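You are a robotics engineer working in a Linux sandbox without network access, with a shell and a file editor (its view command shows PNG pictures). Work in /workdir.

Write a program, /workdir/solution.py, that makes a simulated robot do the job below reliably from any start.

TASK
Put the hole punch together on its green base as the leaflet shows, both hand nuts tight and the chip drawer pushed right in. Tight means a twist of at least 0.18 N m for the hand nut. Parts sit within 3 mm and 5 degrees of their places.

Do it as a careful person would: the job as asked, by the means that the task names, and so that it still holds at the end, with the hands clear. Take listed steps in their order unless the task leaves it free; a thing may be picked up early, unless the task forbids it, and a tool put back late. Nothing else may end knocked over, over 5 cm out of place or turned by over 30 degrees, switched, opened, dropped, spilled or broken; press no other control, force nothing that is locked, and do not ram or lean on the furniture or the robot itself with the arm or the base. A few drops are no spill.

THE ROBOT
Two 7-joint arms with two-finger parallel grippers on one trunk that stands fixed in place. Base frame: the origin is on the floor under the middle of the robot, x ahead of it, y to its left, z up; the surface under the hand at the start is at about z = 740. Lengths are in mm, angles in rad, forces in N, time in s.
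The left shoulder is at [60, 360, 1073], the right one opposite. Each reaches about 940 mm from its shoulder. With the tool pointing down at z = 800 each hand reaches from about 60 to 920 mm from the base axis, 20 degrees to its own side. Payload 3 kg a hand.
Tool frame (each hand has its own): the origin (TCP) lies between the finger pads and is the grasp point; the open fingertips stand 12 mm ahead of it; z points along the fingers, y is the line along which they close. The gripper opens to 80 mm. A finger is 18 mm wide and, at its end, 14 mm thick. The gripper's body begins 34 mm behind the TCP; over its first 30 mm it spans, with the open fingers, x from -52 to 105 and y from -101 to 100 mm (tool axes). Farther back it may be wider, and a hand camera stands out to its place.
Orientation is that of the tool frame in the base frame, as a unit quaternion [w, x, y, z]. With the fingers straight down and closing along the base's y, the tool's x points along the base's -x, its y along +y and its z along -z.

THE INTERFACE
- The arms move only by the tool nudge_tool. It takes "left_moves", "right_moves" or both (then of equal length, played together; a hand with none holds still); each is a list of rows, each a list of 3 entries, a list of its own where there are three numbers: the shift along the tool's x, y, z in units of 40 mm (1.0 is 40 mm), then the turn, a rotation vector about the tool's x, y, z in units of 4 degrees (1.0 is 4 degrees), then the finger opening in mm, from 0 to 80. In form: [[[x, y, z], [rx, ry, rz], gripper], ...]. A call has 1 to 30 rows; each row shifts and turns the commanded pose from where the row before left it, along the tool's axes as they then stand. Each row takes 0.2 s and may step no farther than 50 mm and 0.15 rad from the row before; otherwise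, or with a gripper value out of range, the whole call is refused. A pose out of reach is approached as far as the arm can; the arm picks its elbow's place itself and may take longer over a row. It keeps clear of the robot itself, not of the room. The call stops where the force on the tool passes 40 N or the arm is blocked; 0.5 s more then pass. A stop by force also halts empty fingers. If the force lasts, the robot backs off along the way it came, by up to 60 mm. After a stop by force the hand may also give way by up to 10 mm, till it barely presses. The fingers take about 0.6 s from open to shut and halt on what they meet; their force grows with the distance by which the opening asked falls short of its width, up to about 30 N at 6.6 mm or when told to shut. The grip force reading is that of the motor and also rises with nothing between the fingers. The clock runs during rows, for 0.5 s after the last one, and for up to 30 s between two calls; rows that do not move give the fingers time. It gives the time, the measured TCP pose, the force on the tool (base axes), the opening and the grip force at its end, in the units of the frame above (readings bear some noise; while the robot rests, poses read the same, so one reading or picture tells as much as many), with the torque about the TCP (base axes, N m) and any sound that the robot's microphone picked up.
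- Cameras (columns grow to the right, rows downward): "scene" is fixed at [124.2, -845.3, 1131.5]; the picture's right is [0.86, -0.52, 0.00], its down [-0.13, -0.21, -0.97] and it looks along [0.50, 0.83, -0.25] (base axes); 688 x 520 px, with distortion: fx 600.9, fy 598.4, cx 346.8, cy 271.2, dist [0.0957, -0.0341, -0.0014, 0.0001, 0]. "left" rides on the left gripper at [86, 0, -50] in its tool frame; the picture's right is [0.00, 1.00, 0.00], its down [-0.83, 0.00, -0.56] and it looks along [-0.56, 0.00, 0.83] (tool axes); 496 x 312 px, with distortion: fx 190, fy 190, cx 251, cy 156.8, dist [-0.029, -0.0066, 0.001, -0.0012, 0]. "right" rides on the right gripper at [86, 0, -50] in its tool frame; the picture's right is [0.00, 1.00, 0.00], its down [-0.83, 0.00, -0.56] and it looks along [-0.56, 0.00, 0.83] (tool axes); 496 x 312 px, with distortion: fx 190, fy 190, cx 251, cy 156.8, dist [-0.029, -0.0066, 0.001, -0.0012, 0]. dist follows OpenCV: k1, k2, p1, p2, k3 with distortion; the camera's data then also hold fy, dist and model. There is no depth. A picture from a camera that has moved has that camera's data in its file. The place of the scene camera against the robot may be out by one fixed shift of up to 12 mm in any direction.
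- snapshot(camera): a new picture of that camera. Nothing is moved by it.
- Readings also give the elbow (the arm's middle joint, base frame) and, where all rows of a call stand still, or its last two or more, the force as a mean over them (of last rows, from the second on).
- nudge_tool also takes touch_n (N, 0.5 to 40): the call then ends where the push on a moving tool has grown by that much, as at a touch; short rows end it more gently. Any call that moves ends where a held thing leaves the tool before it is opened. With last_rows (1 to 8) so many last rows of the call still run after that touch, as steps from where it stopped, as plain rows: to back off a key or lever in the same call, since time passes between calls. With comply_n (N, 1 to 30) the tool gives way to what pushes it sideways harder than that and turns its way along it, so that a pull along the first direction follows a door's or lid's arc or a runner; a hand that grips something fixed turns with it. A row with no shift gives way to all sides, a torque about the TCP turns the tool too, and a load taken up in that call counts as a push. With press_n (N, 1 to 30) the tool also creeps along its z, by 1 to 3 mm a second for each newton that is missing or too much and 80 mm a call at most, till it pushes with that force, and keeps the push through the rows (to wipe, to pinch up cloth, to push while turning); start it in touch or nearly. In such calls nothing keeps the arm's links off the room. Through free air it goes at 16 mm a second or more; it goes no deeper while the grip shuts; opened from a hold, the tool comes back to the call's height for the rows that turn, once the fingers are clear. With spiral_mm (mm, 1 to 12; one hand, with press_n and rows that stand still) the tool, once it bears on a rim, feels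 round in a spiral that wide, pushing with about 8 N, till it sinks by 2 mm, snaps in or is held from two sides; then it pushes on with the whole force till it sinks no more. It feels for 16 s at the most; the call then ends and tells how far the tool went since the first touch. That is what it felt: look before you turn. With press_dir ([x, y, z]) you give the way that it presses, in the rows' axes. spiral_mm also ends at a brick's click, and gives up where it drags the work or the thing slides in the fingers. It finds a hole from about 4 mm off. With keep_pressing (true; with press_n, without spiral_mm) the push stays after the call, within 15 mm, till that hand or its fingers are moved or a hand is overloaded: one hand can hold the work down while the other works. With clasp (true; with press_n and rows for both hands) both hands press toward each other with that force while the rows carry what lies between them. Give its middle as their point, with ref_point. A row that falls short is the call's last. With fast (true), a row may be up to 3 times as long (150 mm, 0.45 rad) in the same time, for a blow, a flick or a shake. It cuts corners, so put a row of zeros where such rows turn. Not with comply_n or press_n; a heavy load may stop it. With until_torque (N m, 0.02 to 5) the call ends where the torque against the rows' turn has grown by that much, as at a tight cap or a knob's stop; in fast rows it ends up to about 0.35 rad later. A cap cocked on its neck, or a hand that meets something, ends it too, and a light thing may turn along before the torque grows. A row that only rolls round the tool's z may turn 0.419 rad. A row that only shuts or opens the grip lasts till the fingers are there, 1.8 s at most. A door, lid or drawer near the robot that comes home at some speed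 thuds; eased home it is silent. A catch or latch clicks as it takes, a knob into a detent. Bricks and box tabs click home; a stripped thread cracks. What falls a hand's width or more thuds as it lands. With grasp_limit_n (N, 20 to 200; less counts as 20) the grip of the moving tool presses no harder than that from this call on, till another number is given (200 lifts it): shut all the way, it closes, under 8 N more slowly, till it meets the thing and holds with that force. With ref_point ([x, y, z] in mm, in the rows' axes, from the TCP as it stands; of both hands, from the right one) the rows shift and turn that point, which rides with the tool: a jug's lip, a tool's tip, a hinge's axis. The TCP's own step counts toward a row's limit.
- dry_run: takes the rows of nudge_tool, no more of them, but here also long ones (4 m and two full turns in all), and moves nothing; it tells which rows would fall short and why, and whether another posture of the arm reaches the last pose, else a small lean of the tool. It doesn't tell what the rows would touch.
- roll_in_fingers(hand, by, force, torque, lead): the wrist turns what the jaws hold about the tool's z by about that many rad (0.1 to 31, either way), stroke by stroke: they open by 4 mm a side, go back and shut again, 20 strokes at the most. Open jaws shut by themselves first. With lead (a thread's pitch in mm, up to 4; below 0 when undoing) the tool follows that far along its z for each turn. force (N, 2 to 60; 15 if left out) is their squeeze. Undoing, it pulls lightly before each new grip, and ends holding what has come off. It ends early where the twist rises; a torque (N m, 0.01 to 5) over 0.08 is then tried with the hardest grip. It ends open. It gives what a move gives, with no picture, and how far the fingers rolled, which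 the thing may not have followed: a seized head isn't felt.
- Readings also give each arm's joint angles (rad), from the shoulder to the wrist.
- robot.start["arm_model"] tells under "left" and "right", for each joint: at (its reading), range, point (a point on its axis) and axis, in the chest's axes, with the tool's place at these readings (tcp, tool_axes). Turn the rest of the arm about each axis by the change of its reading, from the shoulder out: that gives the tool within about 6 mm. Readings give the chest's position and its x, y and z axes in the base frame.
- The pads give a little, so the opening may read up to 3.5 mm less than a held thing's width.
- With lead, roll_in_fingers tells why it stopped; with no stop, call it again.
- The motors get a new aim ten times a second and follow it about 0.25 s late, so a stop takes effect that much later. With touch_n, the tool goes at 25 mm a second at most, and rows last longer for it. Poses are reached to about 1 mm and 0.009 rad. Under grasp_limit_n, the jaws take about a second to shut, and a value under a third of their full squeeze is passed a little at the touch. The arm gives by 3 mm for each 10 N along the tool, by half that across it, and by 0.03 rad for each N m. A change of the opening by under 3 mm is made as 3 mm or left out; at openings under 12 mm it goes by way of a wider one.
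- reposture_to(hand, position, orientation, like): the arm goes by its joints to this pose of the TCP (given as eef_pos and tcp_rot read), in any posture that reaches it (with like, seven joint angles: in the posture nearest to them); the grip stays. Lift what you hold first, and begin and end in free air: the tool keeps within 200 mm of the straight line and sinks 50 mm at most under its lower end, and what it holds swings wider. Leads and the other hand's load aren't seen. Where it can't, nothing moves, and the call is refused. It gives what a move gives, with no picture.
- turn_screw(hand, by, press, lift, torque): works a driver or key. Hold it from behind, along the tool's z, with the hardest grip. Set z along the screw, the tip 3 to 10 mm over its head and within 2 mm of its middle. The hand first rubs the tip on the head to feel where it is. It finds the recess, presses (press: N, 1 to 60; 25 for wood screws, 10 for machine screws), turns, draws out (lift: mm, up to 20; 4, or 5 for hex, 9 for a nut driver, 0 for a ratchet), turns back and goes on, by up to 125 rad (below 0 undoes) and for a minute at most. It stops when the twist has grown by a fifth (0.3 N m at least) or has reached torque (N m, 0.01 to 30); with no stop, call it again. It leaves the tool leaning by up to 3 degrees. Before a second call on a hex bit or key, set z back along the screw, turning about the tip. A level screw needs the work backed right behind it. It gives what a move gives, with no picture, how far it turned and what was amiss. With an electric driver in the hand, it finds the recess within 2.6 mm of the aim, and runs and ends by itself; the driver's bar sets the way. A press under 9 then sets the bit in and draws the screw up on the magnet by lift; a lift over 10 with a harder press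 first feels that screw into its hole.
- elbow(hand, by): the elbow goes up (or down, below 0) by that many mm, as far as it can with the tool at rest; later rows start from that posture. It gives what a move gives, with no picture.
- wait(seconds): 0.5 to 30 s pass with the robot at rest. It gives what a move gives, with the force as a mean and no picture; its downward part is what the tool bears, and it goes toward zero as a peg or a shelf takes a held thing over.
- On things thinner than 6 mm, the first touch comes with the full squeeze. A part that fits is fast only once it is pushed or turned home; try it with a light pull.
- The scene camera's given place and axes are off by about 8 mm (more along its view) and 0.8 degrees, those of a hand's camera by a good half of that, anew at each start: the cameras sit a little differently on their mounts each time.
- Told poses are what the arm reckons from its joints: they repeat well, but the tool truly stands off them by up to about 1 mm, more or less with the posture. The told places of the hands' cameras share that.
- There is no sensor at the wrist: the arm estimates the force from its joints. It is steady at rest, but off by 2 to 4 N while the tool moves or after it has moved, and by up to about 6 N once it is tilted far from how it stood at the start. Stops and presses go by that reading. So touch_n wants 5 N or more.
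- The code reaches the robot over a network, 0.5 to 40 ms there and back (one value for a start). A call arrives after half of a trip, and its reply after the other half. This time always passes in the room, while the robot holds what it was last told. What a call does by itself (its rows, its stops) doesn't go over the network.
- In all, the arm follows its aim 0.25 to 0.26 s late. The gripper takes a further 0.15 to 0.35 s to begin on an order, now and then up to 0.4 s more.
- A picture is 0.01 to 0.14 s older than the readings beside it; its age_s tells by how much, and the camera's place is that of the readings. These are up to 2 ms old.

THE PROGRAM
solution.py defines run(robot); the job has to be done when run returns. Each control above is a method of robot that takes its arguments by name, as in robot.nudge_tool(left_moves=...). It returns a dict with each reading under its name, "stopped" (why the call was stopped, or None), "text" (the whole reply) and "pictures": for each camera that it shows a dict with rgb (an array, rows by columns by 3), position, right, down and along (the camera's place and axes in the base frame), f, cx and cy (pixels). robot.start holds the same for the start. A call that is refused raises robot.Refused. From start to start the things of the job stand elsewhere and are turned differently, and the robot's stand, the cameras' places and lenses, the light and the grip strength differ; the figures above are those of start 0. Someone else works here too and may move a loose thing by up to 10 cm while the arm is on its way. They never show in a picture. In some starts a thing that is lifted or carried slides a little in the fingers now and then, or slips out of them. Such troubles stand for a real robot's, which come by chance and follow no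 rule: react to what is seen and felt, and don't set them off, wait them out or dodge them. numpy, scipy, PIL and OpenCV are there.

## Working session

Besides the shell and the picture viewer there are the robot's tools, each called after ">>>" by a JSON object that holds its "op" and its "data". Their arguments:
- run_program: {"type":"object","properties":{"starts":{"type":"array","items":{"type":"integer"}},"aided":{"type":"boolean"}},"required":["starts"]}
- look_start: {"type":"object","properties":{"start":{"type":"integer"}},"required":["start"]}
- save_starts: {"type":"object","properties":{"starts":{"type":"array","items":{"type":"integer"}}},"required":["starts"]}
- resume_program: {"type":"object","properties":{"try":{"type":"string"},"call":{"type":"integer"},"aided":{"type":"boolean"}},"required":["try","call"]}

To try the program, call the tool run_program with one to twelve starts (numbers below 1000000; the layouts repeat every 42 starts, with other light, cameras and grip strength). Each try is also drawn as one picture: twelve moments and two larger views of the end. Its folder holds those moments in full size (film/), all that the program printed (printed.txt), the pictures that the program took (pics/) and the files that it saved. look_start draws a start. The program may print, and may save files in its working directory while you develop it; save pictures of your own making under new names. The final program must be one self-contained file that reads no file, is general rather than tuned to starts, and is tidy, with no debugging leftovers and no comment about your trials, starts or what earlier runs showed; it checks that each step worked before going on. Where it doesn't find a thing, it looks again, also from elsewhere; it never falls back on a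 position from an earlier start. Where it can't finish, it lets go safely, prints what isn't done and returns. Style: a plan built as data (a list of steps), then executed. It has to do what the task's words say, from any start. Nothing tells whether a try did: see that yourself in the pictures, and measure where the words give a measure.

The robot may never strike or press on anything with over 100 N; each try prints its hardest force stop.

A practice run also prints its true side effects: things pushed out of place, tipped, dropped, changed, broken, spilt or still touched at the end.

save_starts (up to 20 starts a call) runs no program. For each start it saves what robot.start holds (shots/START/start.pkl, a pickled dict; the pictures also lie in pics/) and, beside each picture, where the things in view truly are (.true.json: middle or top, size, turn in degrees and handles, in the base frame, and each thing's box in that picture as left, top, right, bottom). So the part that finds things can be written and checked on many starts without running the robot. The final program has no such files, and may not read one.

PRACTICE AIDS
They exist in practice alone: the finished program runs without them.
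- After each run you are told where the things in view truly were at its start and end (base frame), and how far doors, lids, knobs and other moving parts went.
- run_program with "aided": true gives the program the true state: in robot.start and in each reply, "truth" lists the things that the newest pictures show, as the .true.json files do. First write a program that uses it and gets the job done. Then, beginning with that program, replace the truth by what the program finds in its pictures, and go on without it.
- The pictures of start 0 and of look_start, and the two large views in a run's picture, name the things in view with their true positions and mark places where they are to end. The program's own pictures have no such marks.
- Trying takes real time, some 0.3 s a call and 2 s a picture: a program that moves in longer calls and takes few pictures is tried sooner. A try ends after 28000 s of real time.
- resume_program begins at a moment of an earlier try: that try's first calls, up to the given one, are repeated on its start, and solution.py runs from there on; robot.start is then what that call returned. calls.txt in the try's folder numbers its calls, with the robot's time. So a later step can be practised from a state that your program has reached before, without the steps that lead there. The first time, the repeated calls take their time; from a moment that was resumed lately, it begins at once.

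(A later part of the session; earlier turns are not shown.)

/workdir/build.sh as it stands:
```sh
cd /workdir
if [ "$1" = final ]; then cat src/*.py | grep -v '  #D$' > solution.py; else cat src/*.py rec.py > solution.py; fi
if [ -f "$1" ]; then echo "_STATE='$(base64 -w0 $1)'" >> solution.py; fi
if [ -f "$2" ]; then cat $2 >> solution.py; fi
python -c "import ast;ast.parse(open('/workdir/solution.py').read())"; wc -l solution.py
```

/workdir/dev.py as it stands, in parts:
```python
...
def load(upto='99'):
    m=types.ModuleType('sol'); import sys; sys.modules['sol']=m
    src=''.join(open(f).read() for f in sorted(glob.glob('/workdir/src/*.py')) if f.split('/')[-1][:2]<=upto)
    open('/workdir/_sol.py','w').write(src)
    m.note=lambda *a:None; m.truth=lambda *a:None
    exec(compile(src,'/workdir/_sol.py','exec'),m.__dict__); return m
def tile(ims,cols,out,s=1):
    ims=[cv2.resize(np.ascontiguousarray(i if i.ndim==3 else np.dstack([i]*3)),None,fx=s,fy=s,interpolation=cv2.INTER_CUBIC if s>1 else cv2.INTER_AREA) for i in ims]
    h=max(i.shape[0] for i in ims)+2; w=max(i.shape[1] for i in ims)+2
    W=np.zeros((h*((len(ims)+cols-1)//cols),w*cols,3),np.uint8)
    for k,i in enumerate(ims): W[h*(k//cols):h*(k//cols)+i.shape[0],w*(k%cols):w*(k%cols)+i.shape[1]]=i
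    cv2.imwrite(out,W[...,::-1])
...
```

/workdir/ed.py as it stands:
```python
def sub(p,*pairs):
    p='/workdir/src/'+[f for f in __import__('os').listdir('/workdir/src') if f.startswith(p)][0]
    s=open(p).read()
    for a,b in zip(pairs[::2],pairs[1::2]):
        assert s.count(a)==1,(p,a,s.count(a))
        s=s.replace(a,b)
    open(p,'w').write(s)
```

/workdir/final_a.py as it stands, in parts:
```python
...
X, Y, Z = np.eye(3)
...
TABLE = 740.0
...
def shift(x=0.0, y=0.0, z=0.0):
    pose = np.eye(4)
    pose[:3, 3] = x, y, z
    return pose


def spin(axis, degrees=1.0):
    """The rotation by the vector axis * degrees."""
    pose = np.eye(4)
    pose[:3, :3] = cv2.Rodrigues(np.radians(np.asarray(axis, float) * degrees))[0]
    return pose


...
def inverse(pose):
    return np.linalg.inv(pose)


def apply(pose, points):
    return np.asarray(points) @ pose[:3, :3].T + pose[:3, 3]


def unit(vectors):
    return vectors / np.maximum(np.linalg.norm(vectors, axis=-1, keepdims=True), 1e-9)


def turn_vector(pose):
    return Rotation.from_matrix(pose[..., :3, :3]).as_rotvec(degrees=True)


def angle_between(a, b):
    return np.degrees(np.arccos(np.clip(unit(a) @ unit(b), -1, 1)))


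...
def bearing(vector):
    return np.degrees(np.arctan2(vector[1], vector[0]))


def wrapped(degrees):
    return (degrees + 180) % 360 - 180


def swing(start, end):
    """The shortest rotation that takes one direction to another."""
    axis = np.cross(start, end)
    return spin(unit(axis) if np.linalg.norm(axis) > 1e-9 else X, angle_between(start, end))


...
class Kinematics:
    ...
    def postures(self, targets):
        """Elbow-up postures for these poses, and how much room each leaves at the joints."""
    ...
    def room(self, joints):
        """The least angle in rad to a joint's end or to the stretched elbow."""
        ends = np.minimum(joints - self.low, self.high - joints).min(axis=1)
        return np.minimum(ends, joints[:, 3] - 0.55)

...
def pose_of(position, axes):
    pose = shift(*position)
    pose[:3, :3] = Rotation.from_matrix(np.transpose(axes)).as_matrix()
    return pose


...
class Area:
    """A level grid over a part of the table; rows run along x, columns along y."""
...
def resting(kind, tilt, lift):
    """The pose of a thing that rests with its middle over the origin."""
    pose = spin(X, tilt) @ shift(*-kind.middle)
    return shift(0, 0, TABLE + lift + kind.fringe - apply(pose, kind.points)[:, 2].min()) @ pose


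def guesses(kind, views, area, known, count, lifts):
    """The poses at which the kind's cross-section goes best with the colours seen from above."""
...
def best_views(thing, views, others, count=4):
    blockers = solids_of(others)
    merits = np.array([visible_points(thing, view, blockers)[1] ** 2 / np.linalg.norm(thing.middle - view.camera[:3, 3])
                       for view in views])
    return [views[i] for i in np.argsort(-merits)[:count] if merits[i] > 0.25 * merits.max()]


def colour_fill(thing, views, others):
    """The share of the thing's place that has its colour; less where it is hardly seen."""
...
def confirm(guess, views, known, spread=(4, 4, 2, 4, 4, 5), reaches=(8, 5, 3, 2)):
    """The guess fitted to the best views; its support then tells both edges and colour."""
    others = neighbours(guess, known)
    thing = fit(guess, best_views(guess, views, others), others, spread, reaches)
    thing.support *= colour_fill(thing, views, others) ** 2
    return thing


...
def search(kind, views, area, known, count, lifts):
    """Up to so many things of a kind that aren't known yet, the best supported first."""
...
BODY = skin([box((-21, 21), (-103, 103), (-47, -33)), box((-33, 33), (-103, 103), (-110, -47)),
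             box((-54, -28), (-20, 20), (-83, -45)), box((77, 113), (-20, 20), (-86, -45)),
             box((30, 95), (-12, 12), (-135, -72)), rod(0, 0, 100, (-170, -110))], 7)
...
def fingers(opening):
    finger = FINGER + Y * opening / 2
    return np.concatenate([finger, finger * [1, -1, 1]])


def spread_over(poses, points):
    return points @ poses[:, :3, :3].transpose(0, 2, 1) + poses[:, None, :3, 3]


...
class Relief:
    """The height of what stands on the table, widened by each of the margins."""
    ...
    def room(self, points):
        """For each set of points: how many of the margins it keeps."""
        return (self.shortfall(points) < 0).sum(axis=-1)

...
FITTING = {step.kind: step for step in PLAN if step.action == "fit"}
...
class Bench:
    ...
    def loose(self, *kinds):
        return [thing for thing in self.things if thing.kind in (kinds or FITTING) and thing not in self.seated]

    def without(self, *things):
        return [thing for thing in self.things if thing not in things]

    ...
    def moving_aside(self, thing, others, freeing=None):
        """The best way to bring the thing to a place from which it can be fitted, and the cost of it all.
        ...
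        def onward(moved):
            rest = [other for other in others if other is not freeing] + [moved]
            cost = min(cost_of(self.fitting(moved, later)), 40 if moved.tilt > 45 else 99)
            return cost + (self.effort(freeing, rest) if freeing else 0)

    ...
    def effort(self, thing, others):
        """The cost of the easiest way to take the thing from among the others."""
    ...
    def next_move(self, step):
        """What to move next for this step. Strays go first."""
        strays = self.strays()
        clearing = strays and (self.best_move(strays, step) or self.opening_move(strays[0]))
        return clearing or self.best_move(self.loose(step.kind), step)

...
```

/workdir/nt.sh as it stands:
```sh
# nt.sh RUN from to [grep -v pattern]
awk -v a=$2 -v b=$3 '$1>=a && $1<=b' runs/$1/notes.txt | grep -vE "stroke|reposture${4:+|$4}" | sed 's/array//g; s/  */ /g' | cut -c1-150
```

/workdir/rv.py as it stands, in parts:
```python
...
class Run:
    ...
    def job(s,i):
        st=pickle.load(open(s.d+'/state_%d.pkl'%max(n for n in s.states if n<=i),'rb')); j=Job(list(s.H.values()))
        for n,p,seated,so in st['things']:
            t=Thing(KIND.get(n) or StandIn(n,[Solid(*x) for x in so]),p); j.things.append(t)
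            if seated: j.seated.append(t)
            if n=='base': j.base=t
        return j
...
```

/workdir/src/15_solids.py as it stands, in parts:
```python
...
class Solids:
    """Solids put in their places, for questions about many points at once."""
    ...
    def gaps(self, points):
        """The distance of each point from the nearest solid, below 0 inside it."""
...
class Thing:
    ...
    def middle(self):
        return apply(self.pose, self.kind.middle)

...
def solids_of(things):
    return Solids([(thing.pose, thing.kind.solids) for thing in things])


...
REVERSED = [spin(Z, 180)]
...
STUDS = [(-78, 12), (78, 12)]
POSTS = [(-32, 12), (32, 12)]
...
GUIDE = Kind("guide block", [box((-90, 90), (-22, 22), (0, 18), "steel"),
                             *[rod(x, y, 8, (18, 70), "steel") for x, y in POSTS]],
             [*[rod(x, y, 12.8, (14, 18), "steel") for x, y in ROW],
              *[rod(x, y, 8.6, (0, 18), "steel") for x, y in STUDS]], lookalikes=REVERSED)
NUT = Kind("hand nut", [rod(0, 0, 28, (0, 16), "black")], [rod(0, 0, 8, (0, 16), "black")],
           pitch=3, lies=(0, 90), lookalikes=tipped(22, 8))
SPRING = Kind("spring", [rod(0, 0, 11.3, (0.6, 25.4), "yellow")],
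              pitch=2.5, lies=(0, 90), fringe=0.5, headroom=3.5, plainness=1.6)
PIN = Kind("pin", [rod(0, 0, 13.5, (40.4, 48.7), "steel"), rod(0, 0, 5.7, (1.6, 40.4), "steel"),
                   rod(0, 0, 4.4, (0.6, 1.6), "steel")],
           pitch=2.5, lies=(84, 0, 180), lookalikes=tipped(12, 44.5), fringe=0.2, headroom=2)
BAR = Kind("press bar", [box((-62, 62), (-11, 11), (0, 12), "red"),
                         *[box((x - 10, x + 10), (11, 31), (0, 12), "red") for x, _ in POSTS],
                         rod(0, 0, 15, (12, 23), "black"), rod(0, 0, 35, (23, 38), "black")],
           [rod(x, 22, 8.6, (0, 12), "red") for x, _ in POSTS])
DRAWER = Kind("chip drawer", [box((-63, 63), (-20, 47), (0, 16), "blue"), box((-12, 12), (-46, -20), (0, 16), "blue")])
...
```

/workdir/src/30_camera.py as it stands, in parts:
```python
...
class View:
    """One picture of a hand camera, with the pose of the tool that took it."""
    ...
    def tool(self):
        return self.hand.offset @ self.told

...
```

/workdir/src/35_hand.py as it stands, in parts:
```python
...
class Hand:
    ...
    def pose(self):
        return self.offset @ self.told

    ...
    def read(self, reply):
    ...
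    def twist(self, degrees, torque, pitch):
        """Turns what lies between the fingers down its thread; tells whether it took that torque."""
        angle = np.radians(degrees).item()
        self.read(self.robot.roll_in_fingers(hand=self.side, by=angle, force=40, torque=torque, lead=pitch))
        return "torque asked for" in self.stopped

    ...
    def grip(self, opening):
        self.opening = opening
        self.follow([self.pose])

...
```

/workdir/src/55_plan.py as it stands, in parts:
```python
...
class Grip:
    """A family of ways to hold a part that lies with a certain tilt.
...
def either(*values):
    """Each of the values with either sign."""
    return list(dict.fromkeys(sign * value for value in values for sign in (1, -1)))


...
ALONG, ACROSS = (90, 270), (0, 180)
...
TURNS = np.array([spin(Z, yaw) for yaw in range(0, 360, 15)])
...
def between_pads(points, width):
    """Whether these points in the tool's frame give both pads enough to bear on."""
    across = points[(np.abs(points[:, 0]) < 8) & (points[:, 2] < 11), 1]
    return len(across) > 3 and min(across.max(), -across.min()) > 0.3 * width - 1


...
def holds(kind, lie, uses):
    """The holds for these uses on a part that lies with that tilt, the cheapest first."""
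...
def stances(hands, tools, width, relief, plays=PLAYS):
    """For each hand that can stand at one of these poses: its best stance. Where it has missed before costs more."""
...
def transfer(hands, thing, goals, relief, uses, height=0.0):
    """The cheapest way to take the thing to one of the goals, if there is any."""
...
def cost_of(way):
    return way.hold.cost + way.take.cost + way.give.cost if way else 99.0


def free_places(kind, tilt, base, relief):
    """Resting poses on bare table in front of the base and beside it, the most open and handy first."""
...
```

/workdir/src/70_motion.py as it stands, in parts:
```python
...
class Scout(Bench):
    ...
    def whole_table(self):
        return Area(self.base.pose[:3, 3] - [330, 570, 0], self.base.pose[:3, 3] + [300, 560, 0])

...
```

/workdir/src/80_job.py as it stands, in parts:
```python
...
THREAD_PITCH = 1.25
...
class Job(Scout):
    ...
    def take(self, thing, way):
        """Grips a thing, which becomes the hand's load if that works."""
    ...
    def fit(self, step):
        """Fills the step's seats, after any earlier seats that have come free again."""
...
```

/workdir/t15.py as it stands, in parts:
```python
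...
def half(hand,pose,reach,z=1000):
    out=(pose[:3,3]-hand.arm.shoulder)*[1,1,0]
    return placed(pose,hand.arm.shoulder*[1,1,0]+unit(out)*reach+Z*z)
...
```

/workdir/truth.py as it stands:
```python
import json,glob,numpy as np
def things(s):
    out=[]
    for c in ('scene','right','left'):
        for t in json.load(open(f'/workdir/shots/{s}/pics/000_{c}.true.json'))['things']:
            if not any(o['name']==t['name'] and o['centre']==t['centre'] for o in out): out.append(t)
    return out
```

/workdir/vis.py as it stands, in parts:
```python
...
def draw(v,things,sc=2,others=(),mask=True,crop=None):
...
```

```bash
cd /workdir && python - <<'E'
from ed import sub
sub('15','''    @functools.cached_property
    def tops(self):''','''    @property
    def lie(self):
        """The tilt about the thing's x. That of a round thing has no sign, since it may roll."""
        return self.tilt if self.kind.round else bearing(self.pose[2, 2:0:-1])

    @functools.cached_property
    def tops(self):''',
'''for x, y in STUDS]], lookalikes=REVERSED)
NUT''','''for x, y in STUDS]], lies=(0, 90, -90), lookalikes=REVERSED)
NUT''',
'''for x, _ in POSTS])
DRAWER''','''for x, _ in POSTS], lies=(0, 74, -90, -117, 180))
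DRAWER''')
sub('45','''    """The poses at which the kind's cross-section goes best with the colours seen from above."""
''','''    """The poses at which the kind's cross-section goes best with the colours seen from above.

    A long thing that has fallen over shows as a strip, which may face either way.
    """
''',
'''    for tilt, lift in itertools.product(kind.lies, lifts):
        rest = resting(kind, tilt, lift)
        top = min(apply(rest, kind.solids[0].corners)[:, 2].max(), TABLE + lift + 46)
        height = apply(rest, kind.middle)[2] - 1.5 if tilt % 180 else top - 2
''','''    coloured = [solid for solid in kind.solids if solid.colour == kind.colour]
    for tilt, lift in itertools.product(kind.lies, lifts):
        rest, facings = resting(kind, tilt, lift), (0,)
        body = apply(rest, kind.solids[0].corners)
        height = apply(rest, kind.middle)[2] - 1.5 if tilt % 180 else min(body[:, 2].max(), TABLE + lift + 46) - 2
        if tilt and not kind.round:
            rest, height, facings = shift(*-body[:, :2].mean(axis=0)) @ rest, body[:, 2].mean(), (0, 180)
''','''Solids([(spin(Z, yaw) @ rest, kind.solids)])''','''Solids([(spin(Z, yaw) @ rest, coloured)])''',
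'''        found += [(score, shift(*place) @ spin(Z, yaw) @ rest)
                  for score, place, yaw in zip(best[peaks], area.grid[peaks], best_yaw[peaks])]
''','''        found += [(score / len(facings), shift(*place) @ spin(Z, yaw + facing) @ rest)
                  for score, place, yaw in zip(best[peaks], area.grid[peaks], best_yaw[peaks]) for facing in facings]
''',
'''    tilt = min(kind.lies, key=lambda tilt: abs(tilt - thing.tilt))
''','''    tilt = min(kind.lies, key=lambda tilt: abs(wrapped(tilt - thing.lie)))
    hinge = unit(np.cross(Z, axis)) if kind.round else thing.pose[:3, 0]
    turn = turn_vector(swing(apply(spin(hinge, -tilt), axis), Z))
''','''(abs(tilt - thing.tilt) > 10 or''','''(np.linalg.norm(turn) > 10 or''',
'''    turn = turn_vector(swing(axis, apply(spin(unit(np.cross(Z, axis)), tilt), Z) if tilt % 180 else Z * np.sign(axis[2])))
''','',
'''reach into the table or be a nut on its rim.''','''reach into the table or have fallen over, which few parts do.''',
'''or thing.kind is NUT and thing.tilt > 45''','''or thing.tilt > 45 and thing.kind not in (SPRING, PIN)''',
'''100 if kind is PIN else 3 * count + 5, lifts''','''100 if kind is PIN else 3 * count + 5 * len(kind.lies), lifts''')
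sub('55','''    Grip(NUT, 0, "fit",''','''    *[Grip(GUIDE, tilt, "lift", [(x, y, 54) for x, y in POSTS], 8, (8,), ALONG, either(45, 35)) for tilt in either(90)],
    Grip(NUT, 0, "fit",''',
'''    Grip(DRAWER, 0, "fit",''','''    *[Grip(BAR, tilt, "lift", [(0, 0, 31)], 35, (14, 10), ALONG, either(45, 52, 35)) for tilt in either(90)],
    Grip(BAR, 180, "lift", [(x, 25, 6) for x, _ in POSTS], 20, (13, 9), ALONG, either(52, 60)),
    Grip(DRAWER, 0, "fit",''',
'''spin(X, -lie if tilt == 90 else tilt)''','''spin(X, -lie if tilt % 180 else tilt)''',
'''grip.tilt == tilt and grip.use in uses):''','''(grip.tilt - tilt) % 360 == 0 and grip.use in uses):''',
'''holds(thing.kind, round(thing.tilt), uses)''','''holds(thing.kind, round(thing.lie), uses)''',
'''    radius = thing.kind.solids[0].half[0]
    tip = 0.45 * bearing([thing.kind.middle[2], radius]) if thing.tilt > 45 else 0
    turns = TURNS @ shift(y=-radius) @ spin(X, tip) @ shift(y=radius)
    for _ in range(6):
        way = len(places) and transfer(hands, thing, places[0] @ turns if upright else places[:30], relief, ("fit", "lift"))
''','''    foot = thing.kind.points[thing.kind.points[:, 2] < 1, 1]
    edge = foot.min() if thing.lie > 0 else foot.max()
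    tip = 0.45 * bearing([thing.kind.middle[2], -edge]) if thing.tilt > 45 and not tilt else 0
    tipping = shift(y=edge) @ spin(X, tip) @ shift(y=-edge)
    for _ in range(6):
        goals = (places[:1, None] @ TURNS if upright else places[:30]).reshape(-1, 4, 4) @ tipping
        way = transfer(hands, thing, goals, relief, ("fit", "lift")) if len(goals) else None
''')
sub('60','''if tilt == thing.kind.lies[0] or tilt == 90]''','''if tilt == thing.kind.lies[0] or 45 < tilt < 135]''',
'''holds(thing.kind, round(thing.tilt), ("fit", "lift"))''','''holds(thing.kind, round(thing.lie), ("fit", "lift"))''')
sub('80','''stood the torque twice running. Weak''','''stood the torque twice. Weak''',
'''            held = held + 1 if hand.twist(65, torque, THREAD_PITCH) else 0
''','''            held += hand.twist(65, torque, THREAD_PITCH)
''')
E
sh build.sh; sed -n 1,30p vis.py | cut -c1-200
cat > t31.py <<'E'
from rv import *
import json,glob,time
r=Run('055_start211'); j=r.job(527)
def pv(n):
    f=glob.glob(f'runs/054_start211/pics/{n}_*.json')[0]; d=json.load(open(f)); side=f.split('_')[-1][:-5]
    d['rgb']=cv2.imread(f[:-4]+'png')[...,::-1]; h=r.H[side]
    h.told=pose_of(d['position'],[d[k] for k in('right','down','along')])@inverse(h.told_mount); h.width=80
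    return View(d,h)
print(json.load(open('runs/054_start211/pics/644_left.json')))
known=j.without(*j.loose(BAR))
for ns in ([644,646,648],[656,658,660,662,664,666,668,670,673,675,677,679,681,683,685]):
    V=[pv(n) for n in ns]; t=time.time()
    f=search(BAR,V,Area([400,-100],[800,300]) if len(ns)<5 else j.whole_table(),known,3,BAR.lifts)
    print([(x.middle.round(),round(x.lie),round(x.support,2)) for x in f],time.time()-t)
    if len(ns)<5: ims=[draw(v,f[:1],3,known,False,400) for v in V]; b=f[0]
j.things=known+[b]
t=time.time(); m=j.next_move(FITTING[BAR]); print(time.time()-t)
if m: w=m[1]; print(m[2],w.take.hand.side,w.take.tool[:3,2],w.give.tool[:3,2],Thing(BAR,w.goal).lie,w.goal[:3,3],cost_of(w))
dev.tile(ims,3,'v/a.png')
E
export OMP_NUM_THREADS=1 OPENBLAS_NUM_THREADS=1; python t31.py
```

```text
2125 solution.py
import dev,glob,numpy as np,cv2,pickle,time,sys
from truth import things
S=dev.load()
class R: pass
def survey(s,d=None):
    L=dev.readlog(d or glob.glob(f'runs/*_start{4200+s}')[0]); r=R(); r.start=L[0][2]
    H={k:S.Hand(r,k) for k in S.SIDES}; V=[]
    for n,k,rep in L[1:]:
        if 'left_eef_pos' in rep: [h.read(rep) for h in H.values()]
        if n=='snapshot': V.append(S.View(rep['pictures'][k['camera']],H[k['camera']]))
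    for k,h in H.items():
        h.table_tint=S.commonest(np.concatenate([S.tints(v.rgb[:200:4,::4]).reshape(-1,3) for v in V if v.hand is h]),[.02,.02,.3])
    return H,V,L
def draw(v,things,sc=2,others=(),mask=True,crop=None):
    im=cv2.resize(np.clip(v.rgb*(170/np.exp(v.hand.table_tint[2])),0,255).astype(np.uint8),None,fx=sc,fy=sc,interpolation=cv2.INTER_CUBIC)
    if mask:
        for c in cv2.findContours(cv2.resize((v.open_pixels()>.5).astype(np.uint8),None,fx=sc,fy=sc,interpolation=0),1,1)[0]: cv2.drawContours(im,[c],0,(0,255,255),1)
    A=[]
    for t in things:
        o=S.Outline(v,t.kind,t.pose,S.solids_of([x for x in [*things,*others] if x is not t]),2)
        if not len(o.points): continue
        g,w=o.pull(np.zeros(len(o.points)),.6); A.append(o.anchors)
        for a,ww in zip(o.anchors,w):
            x,y=np.round((a+.5)*sc-.5).astype(int); im[max(y-1,0):y+1,max(x-1,0):x+1]=(0,255,0) if ww>.25 else (255,0,255)
    if crop:
        c=(v.project(things[0].middle)*sc).astype(int); im=cv2.getRectSubPix(im,(crop,crop),(float(c[0]),float(c[1])))
    return im
CAL=pickle.load(open('/workdir/cal7.pkl','rb')) if glob.glob('/workdir/cal7.pkl') else None
def calibrated(s):
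    H,V,L=survey(s)
{'position': [477.9, 125.4, 955.0], 'right': [0.0022, 1.0, -0.0023], 'down': [0.7752, -0.0003, 0.6316], 'along': [0.6316, -0.0031, -0.7752], 'f': 190.0, 'cx': 251.0, 'cy': 156.8, 'fy': 190.0, 'dist': [-0.029, -0.0066, 0.001, -0.0012, 0], 'model': 'radial', 'age_s': 0.074}
[(array([475., 147., 767.]), -124, np.float64(0.12)), (array([438., 158., 762.]), 74, np.float64(0.03))] 2.2681405544281006
[(array([469., 150., 757.]), -121, np.float64(0.24)), (array([467., 145., 767.]), 180, np.float64(0.02))] 5.929221153259277
1.500802755355835
False left [-0.56  0.11 -0.82] [-0.89 -0.   -0.46] -26.32307997635812 [483.56  -0.29 753.75] 8.818040660117243
```

View /workdir/v/a.png

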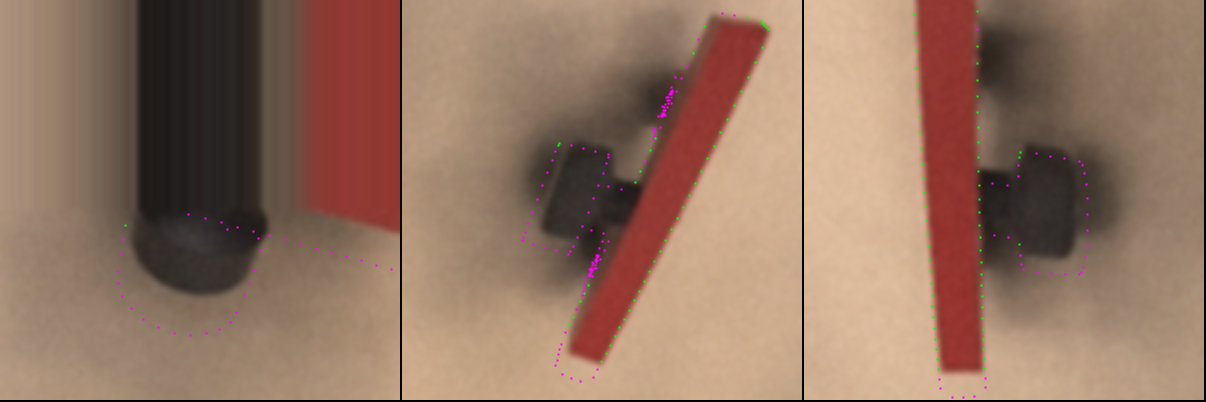

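```bash
cd /workdir && cat > t32.py <<'E'
exec(open('t31.py').read().split("print(json")[0])
known=j.without(*j.loose(BAR))
V=[pv(n) for n in [644,646,648]]
for g in guesses(BAR,V,Area([400,-100],[800,300]),known,28,BAR.lifts):
    c=confirm(g,V,known)
    print(g.middle.round(),round(g.lie),round(bearing(g.pose[:3,0])),'fill %.2f'%colour_fill(g,V,known),'->',c.middle.round(),round(c.lie),'%.2f'%c.support)
V=[pv(n) for n in [656,658,660,662,664,666,668,670,673,675,677,679,681,683,685]]
b=search(BAR,V,Area([400,-100],[800,300]),known,1,BAR.lifts)[0]
for _ in range(2): b=fit(b,best_views(b,V,known,6),known,(3,3,3,5,5,5)); print(b.middle,b.lie,b.support,apply(b.pose,BAR.points)[:,2].min())
ims=[draw(v,[b],3,known,False,400) for v in best_views(b,V,known,4)+[pv(646),pv(648)]]
dev.tile(ims,3,'v/a.png')
E
export OMP_NUM_THREADS=1 OPENBLAS_NUM_THREADS=1; python t32.py
```

```text
[460. 168. 767.] 0 -102 fill 0.35 -> [455. 168. 766.] 11 0.02
[456. 180. 759.] 0 -96 fill 0.37 -> [450. 180. 756.] 5 0.02
[460. 154. 766.] -117 78 fill 0.34 -> [471. 150. 774.] -112 0.00
[476. 150. 766.] -117 -102 fill 0.68 -> [475. 147. 767.] -124 0.20
[455. 151. 772.] -90 78 fill 0.44 -> [463. 149. 777.] -86 0.01
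[481. 145. 772.] -90 -102 fill 0.46 -> [488. 144. 775.] -95 0.02
[452. 150. 758.] -117 78 fill 0.37 -> [453. 150. 760.] -118 0.01
[468. 146. 758.] -117 -102 fill 0.74 -> [471. 146. 761.] -123 0.19
[447. 151. 764.] -90 78 fill 0.49 -> [443. 151. 765.] -66 0.13
[473. 145. 764.] -90 -102 fill 0.51 -> [472. 145. 762.] -93 0.02
[462. 142. 770.] 74 78 fill 0.40 -> [466. 142. 771.] 74 0.02
[442. 146. 770.] 74 -102 fill 0.57 -> [446. 150. 775.] 67 0.08
[458. 154. 762.] 74 78 fill 0.41 -> [459. 154. 761.] 86 0.02
[438. 158. 762.] 74 -102 fill 0.56 -> [438. 158. 763.] 76 0.05
[453. 149. 759.] 180 -102 fill 0.40 -> [450. 151. 760.] -178 0.01
[467. 147. 759.] 180 78 fill 0.37 -> [470. 146. 759.] -177 0.01
[461. 149. 767.] 180 -102 fill 0.40 -> [463. 152. 767.] -179 0.01
[475. 147. 767.] 180 78 fill 0.31 -> [484. 145. 772.] -169 0.01
[468.99 149.91 756.88] -120.87791784016545 0.5318172289320234 738.0419622577551
[468.99 149.91 756.88] -120.88537095059571 0.531620547722764 738.0382786816123
```

```bash
cd /workdir && python - <<'E'
from ed import sub
sub('15','(0, 74, -90, -117, 180)','(0, 74, -90, -121, 180)')
E
export OMP_NUM_THREADS=1 OPENBLAS_NUM_THREADS=1; python t31.py | tail -4; sh build.sh runs/055_start211/state_527.pkl
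```

```text
[(array([475., 147., 767.]), -121, np.float64(0.09)), (array([438., 158., 762.]), 74, np.float64(0.03))] 2.2418441772460938
[(array([469., 150., 758.]), -121, np.float64(0.2)), (array([467., 145., 767.]), 180, np.float64(0.02))] 6.296308279037476
2.070598840713501
False left [-0.56  0.11 -0.82] [-0.86 -0.   -0.5 ] -26.32307997635812 [483.56  -0.29 753.75] 8.815559683271108
2126 solution.py
```

>>> {"op": "resume_program", "data": {"try": "054_start211", "call": 601, "aided": true}}

```text
start 211: the program ran to its end; ended at 2261 s after 328 calls; force stops 0; side effects: none; picture: runs/056_start211/film.png
truly, at the start (base frame, mm): die plate middle [708.0, 247.0, 751.0], turned 1.0 degrees; guide block middle [665.0, 410.0, 775.0], turned -178.0 degrees; brass spacer middle [614.0, -161.0, 758.0], turned -90.0 degrees; brass spacer middle [658.0, -161.0, 758.0], turned -90.0 degrees; return spring middle [420.0, -64.0, 753.0], turned -170.0 degrees; punch pin middle [482.0, 13.0, 745.0], turned -14.0 degrees; return spring middle [412.0, -168.0, 753.0], turned -26.0 degrees; punch pin middle [777.0, -366.0, 745.0], turned 24.0 degrees; return spring middle [661.0, -284.0, 753.0], turned 166.0 degrees; punch pin middle [757.0, 40.0, 745.0], turned -85.0 degrees; return spring middle [533.0, -126.0, 753.0], turned -3.0 degrees; punch pin middle [795.0, -19.0, 745.0], turned -25.0 degrees; press bar middle [577.0, 127.0, 759.0], turned -100.0 degrees; chip drawer middle [496.0, -327.0, 748.0], turned -126.0 degrees; hand nut middle [657.0, -228.0, 748.0], turned -113.0 degrees; hand nut middle [895.0, -233.0, 748.0], turned -149.0 degrees
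truly, at the end (base frame, mm): die plate middle [680.0, 100.0, 771.0], turned -90.0 degrees; guide block middle [680.0, 100.0, 814.0], turned -90.0 degrees; return spring middle [670.0, 84.0, 806.0], turned 175.0 degrees; punch pin middle [670.0, 52.0, 804.0], turned 135.0 degrees; return spring middle [670.0, 148.0, 806.0], turned -52.0 degrees; punch pin middle [670.0, 115.0, 804.0], turned 152.0 degrees; return spring middle [671.0, 115.0, 806.0], turned 158.0 degrees; punch pin middle [670.0, 84.0, 804.0], turned -18.0 degrees; return spring middle [670.0, 52.0, 806.0], turned 52.0 degrees; punch pin middle [671.0, 148.0, 804.0], turned 14.0 degrees; press bar middle [469.0, 150.0, 757.0], turned -101.0 degrees; chip drawer middle [496.0, -327.0, 748.0], turned -126.0 degrees; hand nut middle [692.0, 22.0, 805.0], turned -95.0 degrees; hand nut middle [692.0, 178.0, 805.0], turned -123.0 degrees; brass letter middle [585.0, 495.0, 760.0], turned -90.0 degrees; brass letter middle [585.0, 555.0, 760.0], turned -88.0 degrees
Not done, because no press bar was found in a place where it can be taken: slip the press bar over the posts; start the chip drawer in its slot; push the chip drawer right in
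```

```bash
cd /workdir && sh nt.sh 056_start211 0 130 "sits|stuck" | head -50; python - <<'E'
import pickle
L=pickle.load(open('/workdir/runs/056_start211/log.pkl','rb'))
print([t for n,k,r in L[:40] for t in r.get('truth',[]) if t['name']=='press bar'][:1])
E
```

```text
0 STEP slip the press bar over the posts
0 MOVE press bar fit left [577.4 126.5 759. ] -> [670. 99.7 828. ] w 35 47.0 47.0 cost 0 0 0
3 refit press bar 0.00 [577.3 126.8 759. ] [-0.1 0.3 0. ] tilt 0
3 look_around [577.4 126.5 759. ]
9 found press bar 1 (0, 8) (([468., 150., 758.]), 0.2)
9 look_around [467.7 149.7 758.4]
15 refit press bar 0.41 [468.5 149.5 758.5] [ 0.8 -0.2 0.1] tilt 121
15 look_around [468.5 149.5 758.5]
21 found press bar 1 (0, 8) (([469., 149., 758.]), 0.23)
21 found press bar 1 (28, 34, 57)
21 look_for press bar
55 refit chip drawer 0.44 [ 496.5 -327. 748. ] [ 0. -0.2 -0.1] tilt 0
55 refit press bar 0.34 [468.8 149.7 758.7] [0.2 0.4 0.2] tilt 121
55 found press bar 1 (0, 8)
55 found press bar 1 (28, 34, 57)
55 look_for press bar
87 refit chip drawer 0.57 [ 496.7 -327.1 747.9] [ 0.2 -0.1 -0.1] tilt 0
87 refit press bar 0.47 [468.5 149.6 758.4] [-0.3 -0.1 -0.3] tilt 121
87 found press bar 1 (0, 8)
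87 found press bar 1 (28, 34, 57)
87 look_for press bar
119 refit chip drawer 0.62 [ 496.4 -327.1 748. ] [-0.3 0.1 0.1] tilt 0
119 refit press bar 0.48 [468.5 149.6 758.4] [-0. 0. 0.] tilt 121
119 found press bar 1 (0, 8)
119 found press bar 1 (28, 34, 57)
119 look_around [468.5 149.6 758.4]
125 found press bar 1 (0, 8) (([469., 150., 758.]), 0.24)
125 found press bar 1 (28, 34, 57)
125 look_for press bar
[{'name': 'press bar', 'centre': [469.0, 150.0, 757.0], 'size': [124.0, 49.0, 38.0], 'yaw': -101.0, 'tilt': 121, 'foot_top_z': [727.0, 788.0]}]
```

```bash
cd /workdir && cat > t33.py <<'E'
from rv import *
r=Run('056_start211'); j=r.job(12); b=j.loose(BAR)[0]; print(b.middle,b.lie,b.tilt)
rel=Relief(j.without(b))
for lie in (-121,-90,74,180): print(lie,[(round(angle_between(apply(spin(X,lie),h.tool[:3,2]),-Z)),round(h.cost,1)) for h in holds(BAR,lie,("fit","lift"))])
for lie in (90,-90): print('guide',lie,[(round(angle_between(apply(spin(X,lie),h.tool[:3,2]),-Z)),round(h.cost,1)) for h in holds(GUIDE,lie,("fit","lift"))])
pl=free_places(BAR,0,j.base,rel)
for h in holds(BAR,round(b.lie),("fit","lift")):
    T=b.pose@h.tool
    st=stances(j.hands,T[None],h.width,rel)
    print(T[:3,3].round(),T[:3,2].round(2),'room',rel.room(spread_over(T[None],BODY)),rel.room(spread_over(T[None],fingers(h.width))),[(k.side,round(v.cost,1)) for k,v in st.items()],[hd.arm.postures(T[None])[1].round(2) for hd in j.hands])
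print(j.effort(b,j.without(b)), j.moving_aside(b,j.without(b))[0])
E
export OMP_NUM_THREADS=1 OPENBLAS_NUM_THREADS=1; python t33.py
```

```text
[467.67 149.71 758.42] -128.17976257545288 128.17896477521145
-121 [(45, 0.0), (52, 0.6), (35, 0.8), (45, 2.0), (52, 2.6), (35, 2.8), (35, 6.7), (45, 7.5), (52, 8.1), (35, 8.7), (45, 9.5), (52, 10.1)]
-90 [(45, 0.0), (52, 0.6), (35, 0.8), (45, 2.0), (52, 2.6), (35, 2.8), (35, 2.8), (35, 6.7), (45, 7.5), (52, 8.1), (35, 8.7), (35, 8.7), (45, 9.5), (52, 10.1)]
74 [(45, 0.0), (52, 0.6), (35, 0.8), (45, 2.0), (52, 2.6), (35, 2.8), (35, 6.7), (45, 7.5), (52, 8.1), (35, 8.7), (45, 9.5), (52, 10.1)]
180 []
guide 90 [(45, 0.0), (45, 0.0), (45, 0.5), (45, 0.5), (35, 0.8), (35, 0.8), (35, 1.3), (35, 1.3), (35, 6.7), (35, 6.7), (35, 7.2), (35, 7.2), (45, 7.5), (45, 7.5), (45, 8.0), (45, 8.0)]
guide -90 [(45, 0.0), (45, 0.0), (45, 0.5), (45, 0.5), (35, 0.8), (35, 0.8), (35, 1.3), (35, 1.3), (35, 6.7), (35, 6.7), (35, 7.2), (35, 7.2), (45, 7.5), (45, 7.5), (45, 8.0), (45, 8.0)]
[481. 147. 758.] [-0.7   0.12 -0.7 ] room [5] [5] [('left', np.float64(0.0)), ('right', np.float64(0.9))] [array([0.97]), array([0.58])]
[481. 147. 757.] [-0.78  0.14 -0.61] room [5] [5] [('left', np.float64(0.0)), ('right', np.float64(1.6))] [array([0.89]), array([0.42])]
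[481. 147. 758.] [-0.57  0.1  -0.82] room [5] [5] [('left', np.float64(0.0)), ('right', np.float64(0.9))] [array([1.05]), array([0.71])]
[481. 147. 762.] [-0.7   0.12 -0.7 ] room [5] [5] [('left', np.float64(0.0)), ('right', np.float64(0.9))] [array([0.98]), array([0.59])]
[481. 147. 761.] [-0.78  0.14 -0.61] room [5] [5] [('left', np.float64(0.0)), ('right', np.float64(1.5))] [array([0.9]), array([0.43])]
[481. 147. 762.] [-0.57  0.1  -0.82] room [5] [5] [('left', np.float64(0.0)), ('right', np.float64(0.9))] [array([1.05]), array([0.71])]
[481. 147. 758.] [-0.57  0.1  -0.82] room [0] [5] [] [array([0.65]), array([0.7])]
[481. 147. 758.] [-0.7   0.12 -0.7 ] room [0] [5] [] [array([0.64]), array([0.58])]
[481. 147. 757.] [-0.78  0.14 -0.61] room [0] [5] [] [array([0.64]), array([0.42])]
[481. 147. 762.] [-0.57  0.1  -0.82] room [0] [5] [] [array([0.65]), array([0.71])]
[481. 147. 762.] [-0.7   0.12 -0.7 ] room [0] [5] [] [array([0.65]), array([0.59])]
[481. 147. 761.] [-0.78  0.14 -0.61] room [0] [5] [] [array([0.65]), array([0.43])]
0.04141142159312141 inf
```

```bash
cd /workdir && python - <<'E'
from ed import sub
sub('15','(0, 74, -90, -121, 180)','(0, 74, -90, -121)')
sub('55','''    Grip(BAR, 180, "lift", [(x, 25, 6) for x, _ in POSTS], 20, (13, 9), ALONG, either(52, 60)),
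''','',
'''35, (14, 10), ALONG, either(45, 52, 35))''','''35, (14, 10), ALONG, either(45, 52, 35, 60))''',
'''(grip.tilt - tilt) % 360 == 0 and grip.use in uses):''','''grip.tilt == tilt and grip.use in uses):''',
'''    tip = 0.45 * bearing([thing.kind.middle[2], -edge]) if thing.tilt > 45 and not tilt else 0
''','''    tip = bearing([thing.kind.middle[2], -edge]) * (0.45 if upright else 0.7) if thing.tilt > 45 and not tilt else 0
''',
'''        later = onward(Thing(thing.kind, way.goal))
        best = min(best, (cost_of(way) + later, way), key=lambda pair: pair[0])
        if later < 3.5:
            break
        turned = np.linalg.norm(turn_vector(places @ inverse(way.goal)), axis=1) > 40
        places = places[(np.linalg.norm(places[:, :3, 3] - way.goal[:3, 3], axis=1) > 90) | turned & (not upright)]
''','''        place = way.goal @ inverse(tipping)
        later = onward(Thing(thing.kind, place))
        best = min(best, (cost_of(way) + later, way), key=lambda pair: pair[0])
        if later < 3.5:
            break
        turned = np.linalg.norm(turn_vector(places @ inverse(place)), axis=1) > 40
        places = places[(np.linalg.norm(places[:, :3, 3] - place[:3, 3], axis=1) > 90) | turned & (not upright)]
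''')
E
sh build.sh; cat > t34.py <<'E'
from rv import *
import time
r=Run('055_start211'); rng=np.random.default_rng(0)
for kind,st in ((BAR,527),(GUIDE,114)):
  for lie in kind.lies[1:]:
    out=[]; t=time.time()
    while len(out)<14:
        j=r.job(st); j.things=j.without(*j.loose(kind))
        b=Thing(kind,shift(rng.uniform(430,780),rng.uniform(-250,350))@spin(Z,rng.uniform(0,360))@resting(kind,lie,0))
        if solids_of(j.things).gaps(apply(b.pose,kind.points)).min()<3: continue
        j.things.append(b); m=j.next_move(FITTING[kind])
        out.append('%.0f%s'%(cost_of(m[1]),'' if m[0] is b else 'o') if m else 'X(%d,%d,%d)'%(*b.middle[:2],bearing(b.pose[:3,2])))
    print(kind.name,lie,out,'%.0f s'%(time.time()-t))
E
export OMP_NUM_THREADS=1 OPENBLAS_NUM_THREADS=1; python t34.py
```

```text
2125 solution.py
press bar 74 ['0', '0', '0', '2', 'X(773,161,144)', 'X(555,92,25)', '2', '0', '0', '0', 'X(762,26,-177)', '2', '1', '3'] 9 s
press bar -90 ['1', '1', 'X(550,8,77)', '1', '3', 'X(765,-28,-71)', '0', '1', '1', '0', '0', '0', '0', '0'] 9 s
press bar -121 ['X(772,103,-154)', '2', '0', '1', 'X(698,299,135)', '0', 'X(591,54,14)', '1', '0', 'X(598,238,-52)', '1', '2', 'X(556,0,-75)', '1'] 9 s
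guide block 90 ['X(770,52,-178)', '0', '0', '1', '2', '1', '3', '0', '2', '2', '7', '1', '1', '0'] 14 s
guide block -90 ['2', '1', '3', '0', '1', '0', '0', 'X(433,-74,-125)', '1', '2', 'X(515,185,-98)', '1', '3', '1'] 12 s
```

```bash
cd /workdir && python - <<'E'
from ed import sub
sub('55','''either(45, 52, 35, 60))''','''either(45, 52, 35, 60, 18))''',
'''ALONG, either(45, 35)) for tilt in either(90)],
''','''ALONG, either(45, 35)) for tilt in either(90)],
    *[Grip(GUIDE, 90 * side, "lift", [(0, 22 * side, 9)], 18, (14,), ACROSS) for side in either(1)],
''')
sub('60','''or 45 < tilt < 135]''','''or 45 < abs(tilt) < 135]''')
E
sh build.sh; export OMP_NUM_THREADS=1 OPENBLAS_NUM_THREADS=1; python t34.py;  sh build.sh runs/055_start211/state_527.pkl
```

```text
2126 solution.py
press bar 74 ['0', '0', '0', '2', '7', '3', '2', '0', '0', '0', 'X(762,26,-177)', '2', '1', '3'] 10 s
press bar -90 ['1', '1', '2', '1', '2', 'X(765,-28,-71)', '0', '1', '1', '0', '0', '0', '0', '0'] 10 s
press bar -121 ['X(772,103,-154)', '2', '0', '1', '7', '0', 'X(591,54,14)', '1', '0', 'X(598,238,-52)', '1', '2', '10', '1'] 9 s
guide block 90 ['X(770,52,-178)', '0', '0', '1', '2', '1', '3', '0', '2', '2', '7', '1', '1', '0'] 14 s
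guide block -90 ['2', '1', '3', '0', '1', '0', '0', '0', '1', '2', '0', '1', '3', '1'] 15 s
2127 solution.py
```

>>> {"op": "resume_program", "data": {"try": "054_start211", "call": 601, "aided": true}}

```text
start 211: the program ran to its end; ended at 1967 s after 212 calls; force stops 0; side effects: none; picture: runs/057_start211/film.png
truly, at the start (base frame, mm): die plate middle [708.0, 247.0, 751.0], turned 1.0 degrees; guide block middle [665.0, 410.0, 775.0], turned -178.0 degrees; brass spacer middle [614.0, -161.0, 758.0], turned -90.0 degrees; brass spacer middle [658.0, -161.0, 758.0], turned -90.0 degrees; return spring middle [420.0, -64.0, 753.0], turned -170.0 degrees; punch pin middle [482.0, 13.0, 745.0], turned -14.0 degrees; return spring middle [412.0, -168.0, 753.0], turned -26.0 degrees; punch pin middle [777.0, -366.0, 745.0], turned 24.0 degrees; return spring middle [661.0, -284.0, 753.0], turned 166.0 degrees; punch pin middle [757.0, 40.0, 745.0], turned -85.0 degrees; return spring middle [533.0, -126.0, 753.0], turned -3.0 degrees; punch pin middle [795.0, -19.0, 745.0], turned -25.0 degrees; press bar middle [577.0, 127.0, 759.0], turned -100.0 degrees; chip drawer middle [496.0, -327.0, 748.0], turned -126.0 degrees; hand nut middle [657.0, -228.0, 748.0], turned -113.0 degrees; hand nut middle [895.0, -233.0, 748.0], turned -149.0 degrees
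truly, at the end (base frame, mm): die plate middle [680.0, 100.0, 771.0], turned -90.0 degrees; guide block middle [680.0, 100.0, 814.0], turned -90.0 degrees; return spring middle [670.0, 84.0, 806.0], turned 175.0 degrees; punch pin middle [670.0, 52.0, 803.0], turned 135.0 degrees; return spring middle [670.0, 148.0, 806.0], turned -52.0 degrees; punch pin middle [670.0, 115.0, 803.0], turned 152.0 degrees; return spring middle [671.0, 115.0, 806.0], turned 158.0 degrees; punch pin middle [670.0, 84.0, 803.0], turned -18.0 degrees; return spring middle [670.0, 52.0, 806.0], turned 52.0 degrees; punch pin middle [671.0, 148.0, 803.0], turned 14.0 degrees; press bar middle [677.0, 99.0, 847.0], turned -89.0 degrees; chip drawer middle [658.0, 99.0, 750.0], turned -90.0 degrees; hand nut middle [692.0, 22.0, 805.0], turned -95.0 degrees; hand nut middle [692.0, 178.0, 805.0], turned -123.0 degrees; brass letter middle [638.0, 495.0, 760.0], turned 2.0 degrees; type galley middle [665.0, 525.0, 744.0], turned -90.0 degrees
```

```bash
cd /workdir && sh nt.sh 057_start211 0 230 "stuck|refit chip| off |correction" | cut -c1-130 | head -70
```

```text
0 STEP slip the press bar over the posts
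0 MOVE press bar fit left [577.4 126.5 759. ] -> [670. 99.7 828. ] w 35 47.0 47.0 cost 0 0 0
3 refit press bar 0.00 [577.1 126. 759. ] [-0.4 -0.6 0. ] tilt 0
3 look_around [577.4 126.5 759. ]
9 sits press bar 0.00 [677.1 99.3 846.5] [ 0.3 -0.4 -0.5] tilt 1
9 found press bar 1 (0, 8) (([469., 150., 759.]), 0.18)
9 MOVE press bar lift left [468.6 150.3 759.3] -> [479.3 25.1 760.3] w 35 47.0 47.0 cost 0 0 0
11 refit press bar 0.38 [467.9 150.2 758.8] [-0.7 -0.1 -0.5] tilt 121
13 at grip [ 1. -0.4 22.7] stopped in row 3 (le
14 look_around [468.6 150.3 759.3]
20 sits press bar 0.00 [676.8 99.3 846.1] [-0. -0.3 -0.9] tilt 1
20 found press bar 1 (0, 8) (([468., 150., 758.]), 0.25)
20 MOVE press bar lift right [467.9 149.8 758.5] -> [479.3 -25.7 760.3] w 35 47.0 47.0 cost 0 1 0
23 refit press bar 0.39 [468. 149.5 758.8] [ 0. -0.3 0.3] tilt 121
25 at grip [ 0.7 0.1 20.3] stopped in row 3 (ri
26 look_around [467.9 149.8 758.5]
35 sits press bar 0.00 [676.7 99.1 846.3] [-0. -0.6 -0.7] tilt 1
35 found press bar 1 (0, 8) (([465., 151., 759.]), 0.24)
35 found press bar 1 (28, 34, 57)
35 look_for press bar
67 refit press bar 0.34 [464.8 150.8 758.5] [-0.1 -0.2 0. ] tilt 121
67 sits press bar 0.00 [675.1 99.3 847.2] [-1.6 -0.4 0.2] tilt 0
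67 found press bar 1 (0, 8)
67 found press bar 1 (28, 34, 57)
67 look_for press bar
99 refit press bar 0.40 [464.5 150.7 758.3] [-0.3 -0.1 -0.3] tilt 121
99 sits press bar 0.00 [675.1 99.3 847.2] [-1.6 -0.4 0.2] tilt 0
99 found press bar 1 (0, 8)
99 found press bar 1 (28, 34, 57)
99 look_for press bar
117 travel True [ 378.8 -479.6 1077. ] [ 380. -480. 1080.]
135 refit press bar 0.41 [464.5 150.7 758.3] [ 0. -0. 0.] tilt 121
135 sits press bar 0.00 [675.1 99.3 847.2] [-1.6 -0.4 0.2] tilt 0
135 found press bar 1 (0, 8)
135 found press bar 1 (28, 34, 57)
135 MOVE press bar lift left [464.5 150.7 758.3] -> [479.3 25.1 760.3] w 35 47.0 47.0 cost 0 4 0
137 refit press bar 0.38 [464.2 151.6 758.8] [-0.3 0.9 0.5] tilt 121
139 at grip [ 0.6 0.4 -0.6] 
140 width 35.1 [0.1 1.7 1.3]
147 refit press bar 0.07 [468.8 28. 773.9] [ 4.2 -6.1 0.8] tilt 39
147 look_around [464.6 34. 773.1]
152 sits press bar 0.00 [676.9 99.7 847.8] [0.1 0. 0.8] tilt 0
152 found press bar 1 (0, 8) (([458., 38., 759.]), 0.27)
152 TRUE [458.0, 38.0, 759.0] est [458. 37.7 759. ] yaw 60.0 tilt 0
152 MOVE press bar fit left [458. 37.7 759. ] -> [670. 99.7 828. ] w 35 47.0 47.0 cost 0 0 0
156 refit press bar 0.30 [457.6 37.8 758.9] [-0.4 0.1 -0.1] tilt 0
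158 at grip [-0.1 -1.1 0.4] 
159 width 34.9 [ 0.6 1.1 -0.1]
163 in hand 0.62 [-0.2 0.1 -0. ] [ 0.2 0.2 -0.2]
165 in hand 0.62 [-0.2 0.2 -0.1] [ 0.2 0.1 -0.2]
165 TRUE [677.0, 99.0, 872.0] est [676.8 99.3 871.9] yaw -89.0 tilt 0
166 insert 25.0 of 25.0 [ -0.1 -0.4 -25. ] [ 0.8 1.1 -2.1] 
169 sits press bar 0.38 [676.6 99. 846. ] [-0.2 -0.7 -1. ] tilt 1
169 TRUE [677.0, 99.0, 847.0] est [676.8 99.7 847. ] yaw -89.0 tilt 0
169 STEP start the chip drawer in its slot
169 MOVE chip drawer fit right [ 496.3 -327. 748. ] -> [628. 99.7 742.1] w 24 36.0 36.0 cost 0 1 0
176 at grip [0.3 0.1 0. ] 
177 width 23.5 [-0.1 -0.3 2. ]
181 TRUE [583.0, 100.0, 749.0] est [584.6 100.1 749.9] yaw -90.0 tilt 1
182 insert 5.1 of 44.0 [ 5.1 -0.6 -1.7] [-0.1 -1.9 -0.4] the force on the tool changed by as much as was asked; the 
183 get rid
190 TRUE [507.0, 1.0, 748.0] est [505.8 -0.1 747.9] yaw 121.0 tilt 0
190 MOVE chip drawer fit left [505.8 -0.1 747.9] -> [628. 99.7 742.1] w 24 36.0 36.0 cost 0 0 1
196 at grip [-0.4 -0.2 -0.1] 
197 width 23.5 [ 0.4 -0.6 0.5]
200 TRUE [583.0, 100.0, 750.0] est [584.4 99.5 750. ] yaw -90.0 tilt 0
201 insert 43.8 of 44.0 [43.8 -0.1 -0.1] [0.1 0.9 0.6] 
204 sits chip drawer 0.36 [628.2 99. 750.8] [-0.3 -0.7 0.7] tilt 4
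204 TRUE [628.0, 99.0, 750.0] est [628.5 99.7 750.1] yaw -90.0 tilt 2
204 STEP push the chip drawer right in
```

```bash
cd /workdir && cat > t35.py <<'E'
from rv import *
for kind in FITTING:
    print(kind.name,[(lie,len(holds(kind,lie,("fit",))),len(holds(kind,lie,("lift",))),len(holds(kind,lie,("drag",)))) for lie in dict.fromkeys(kind.lies+((180,) if kind is NUT else ()))])
for lie in BAR.lies[1:]: print(lie,[(round(angle_between(apply(spin(X,lie),h.tool[:3,2]),-Z)),h.tool[1:3,3].round().tolist(),round(h.cost,1)) for h in holds(BAR,lie,("fit","lift"))][:7])
E
sh build.sh; export OMP_NUM_THREADS=1 OPENBLAS_NUM_THREADS=1; python t35.py | head -8; python - <<'E'
from ed import sub
sub('55','''            if (grip.use != "lift" or between_pads(apply(inverse(tool), kind.points), grip.width)) \\
                    and own.gaps(apply(tool, fingers(grip.width + 6))).min() > 0.4:
''','''            way_down = (apply(tool, fingers(grip.width + 6)) + height * upward[:3, 2] for height in (0, 10, 20))
            if (grip.use != "lift" or between_pads(apply(inverse(tool), kind.points), grip.width)) \\
                    and all(own.gaps(points).min() > 0.4 for points in way_down):
''','''[(0, 0, 31)], 35, (14, 10), ALONG''','''[(0, 0, z) for z in (31, 35)], 35, (14, 10, 7), ALONG''')
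E
sh build.sh; python t35.py
```

```text
2126 solution.py
die plate [(0, 100, 164, 168)]
spacer [(0, 10, 28, 0)]
guide block [(0, 2, 120, 4), (90, 0, 26, 0), (-90, 0, 26, 0)]
hand nut [(0, 15, 36, 0), (90, 3, 18, 0), (180, 0, 8, 0)]
spring [(0, 10, 40, 0), (90, 8, 211, 0)]
pin [(84, 20, 622, 0), (0, 10, 8, 0), (180, 0, 2, 0)]
press bar [(0, 120, 16, 0), (74, 0, 24, 0), (-90, 0, 26, 0), (-121, 0, 20, 0)]
chip drawer [(0, 18, 0, 40)]
2127 solution.py
die plate [(0, 100, 144, 136)]
spacer [(0, 10, 28, 0)]
guide block [(0, 2, 120, 4), (90, 0, 26, 0), (-90, 0, 26, 0)]
hand nut [(0, 15, 36, 0), (90, 3, 18, 0), (180, 0, 8, 0)]
spring [(0, 10, 40, 0), (90, 8, 211, 0)]
pin [(84, 20, 622, 0), (0, 10, 8, 0), (180, 0, 2, 0)]
press bar [(0, 120, 16, 0), (74, 0, 82, 0), (-90, 0, 90, 0), (-121, 0, 24, 0)]
chip drawer [(0, 18, 0, 40)]
74 [(45, [1.0, 31.0], 0.0), (45, [1.0, 35.0], 0.5), (52, [1.0, 31.0], 0.6), (35, [1.0, 31.0], 0.8), (52, [1.0, 35.0], 1.1), (60, [0.0, 31.0], 1.2), (35, [1.0, 35.0], 1.3)]
-90 [(45, [-1.0, 31.0], 0.0), (45, [-1.0, 35.0], 0.5), (52, [-1.0, 31.0], 0.6), (35, [-1.0, 31.0], 0.8), (52, [-1.0, 35.0], 1.1), (60, [-0.0, 31.0], 1.2), (35, [-1.0, 35.0], 1.3)]
-121 [(35, [-1.0, 34.0], 1.3), (60, [-0.0, 35.0], 1.8), (18, [-0.0, 31.0], 2.2), (45, [-4.0, 32.0], 2.5), (18, [-0.0, 35.0], 2.8), (52, [-4.0, 32.0], 3.1), (60, [-4.0, 33.0], 3.8)]
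```

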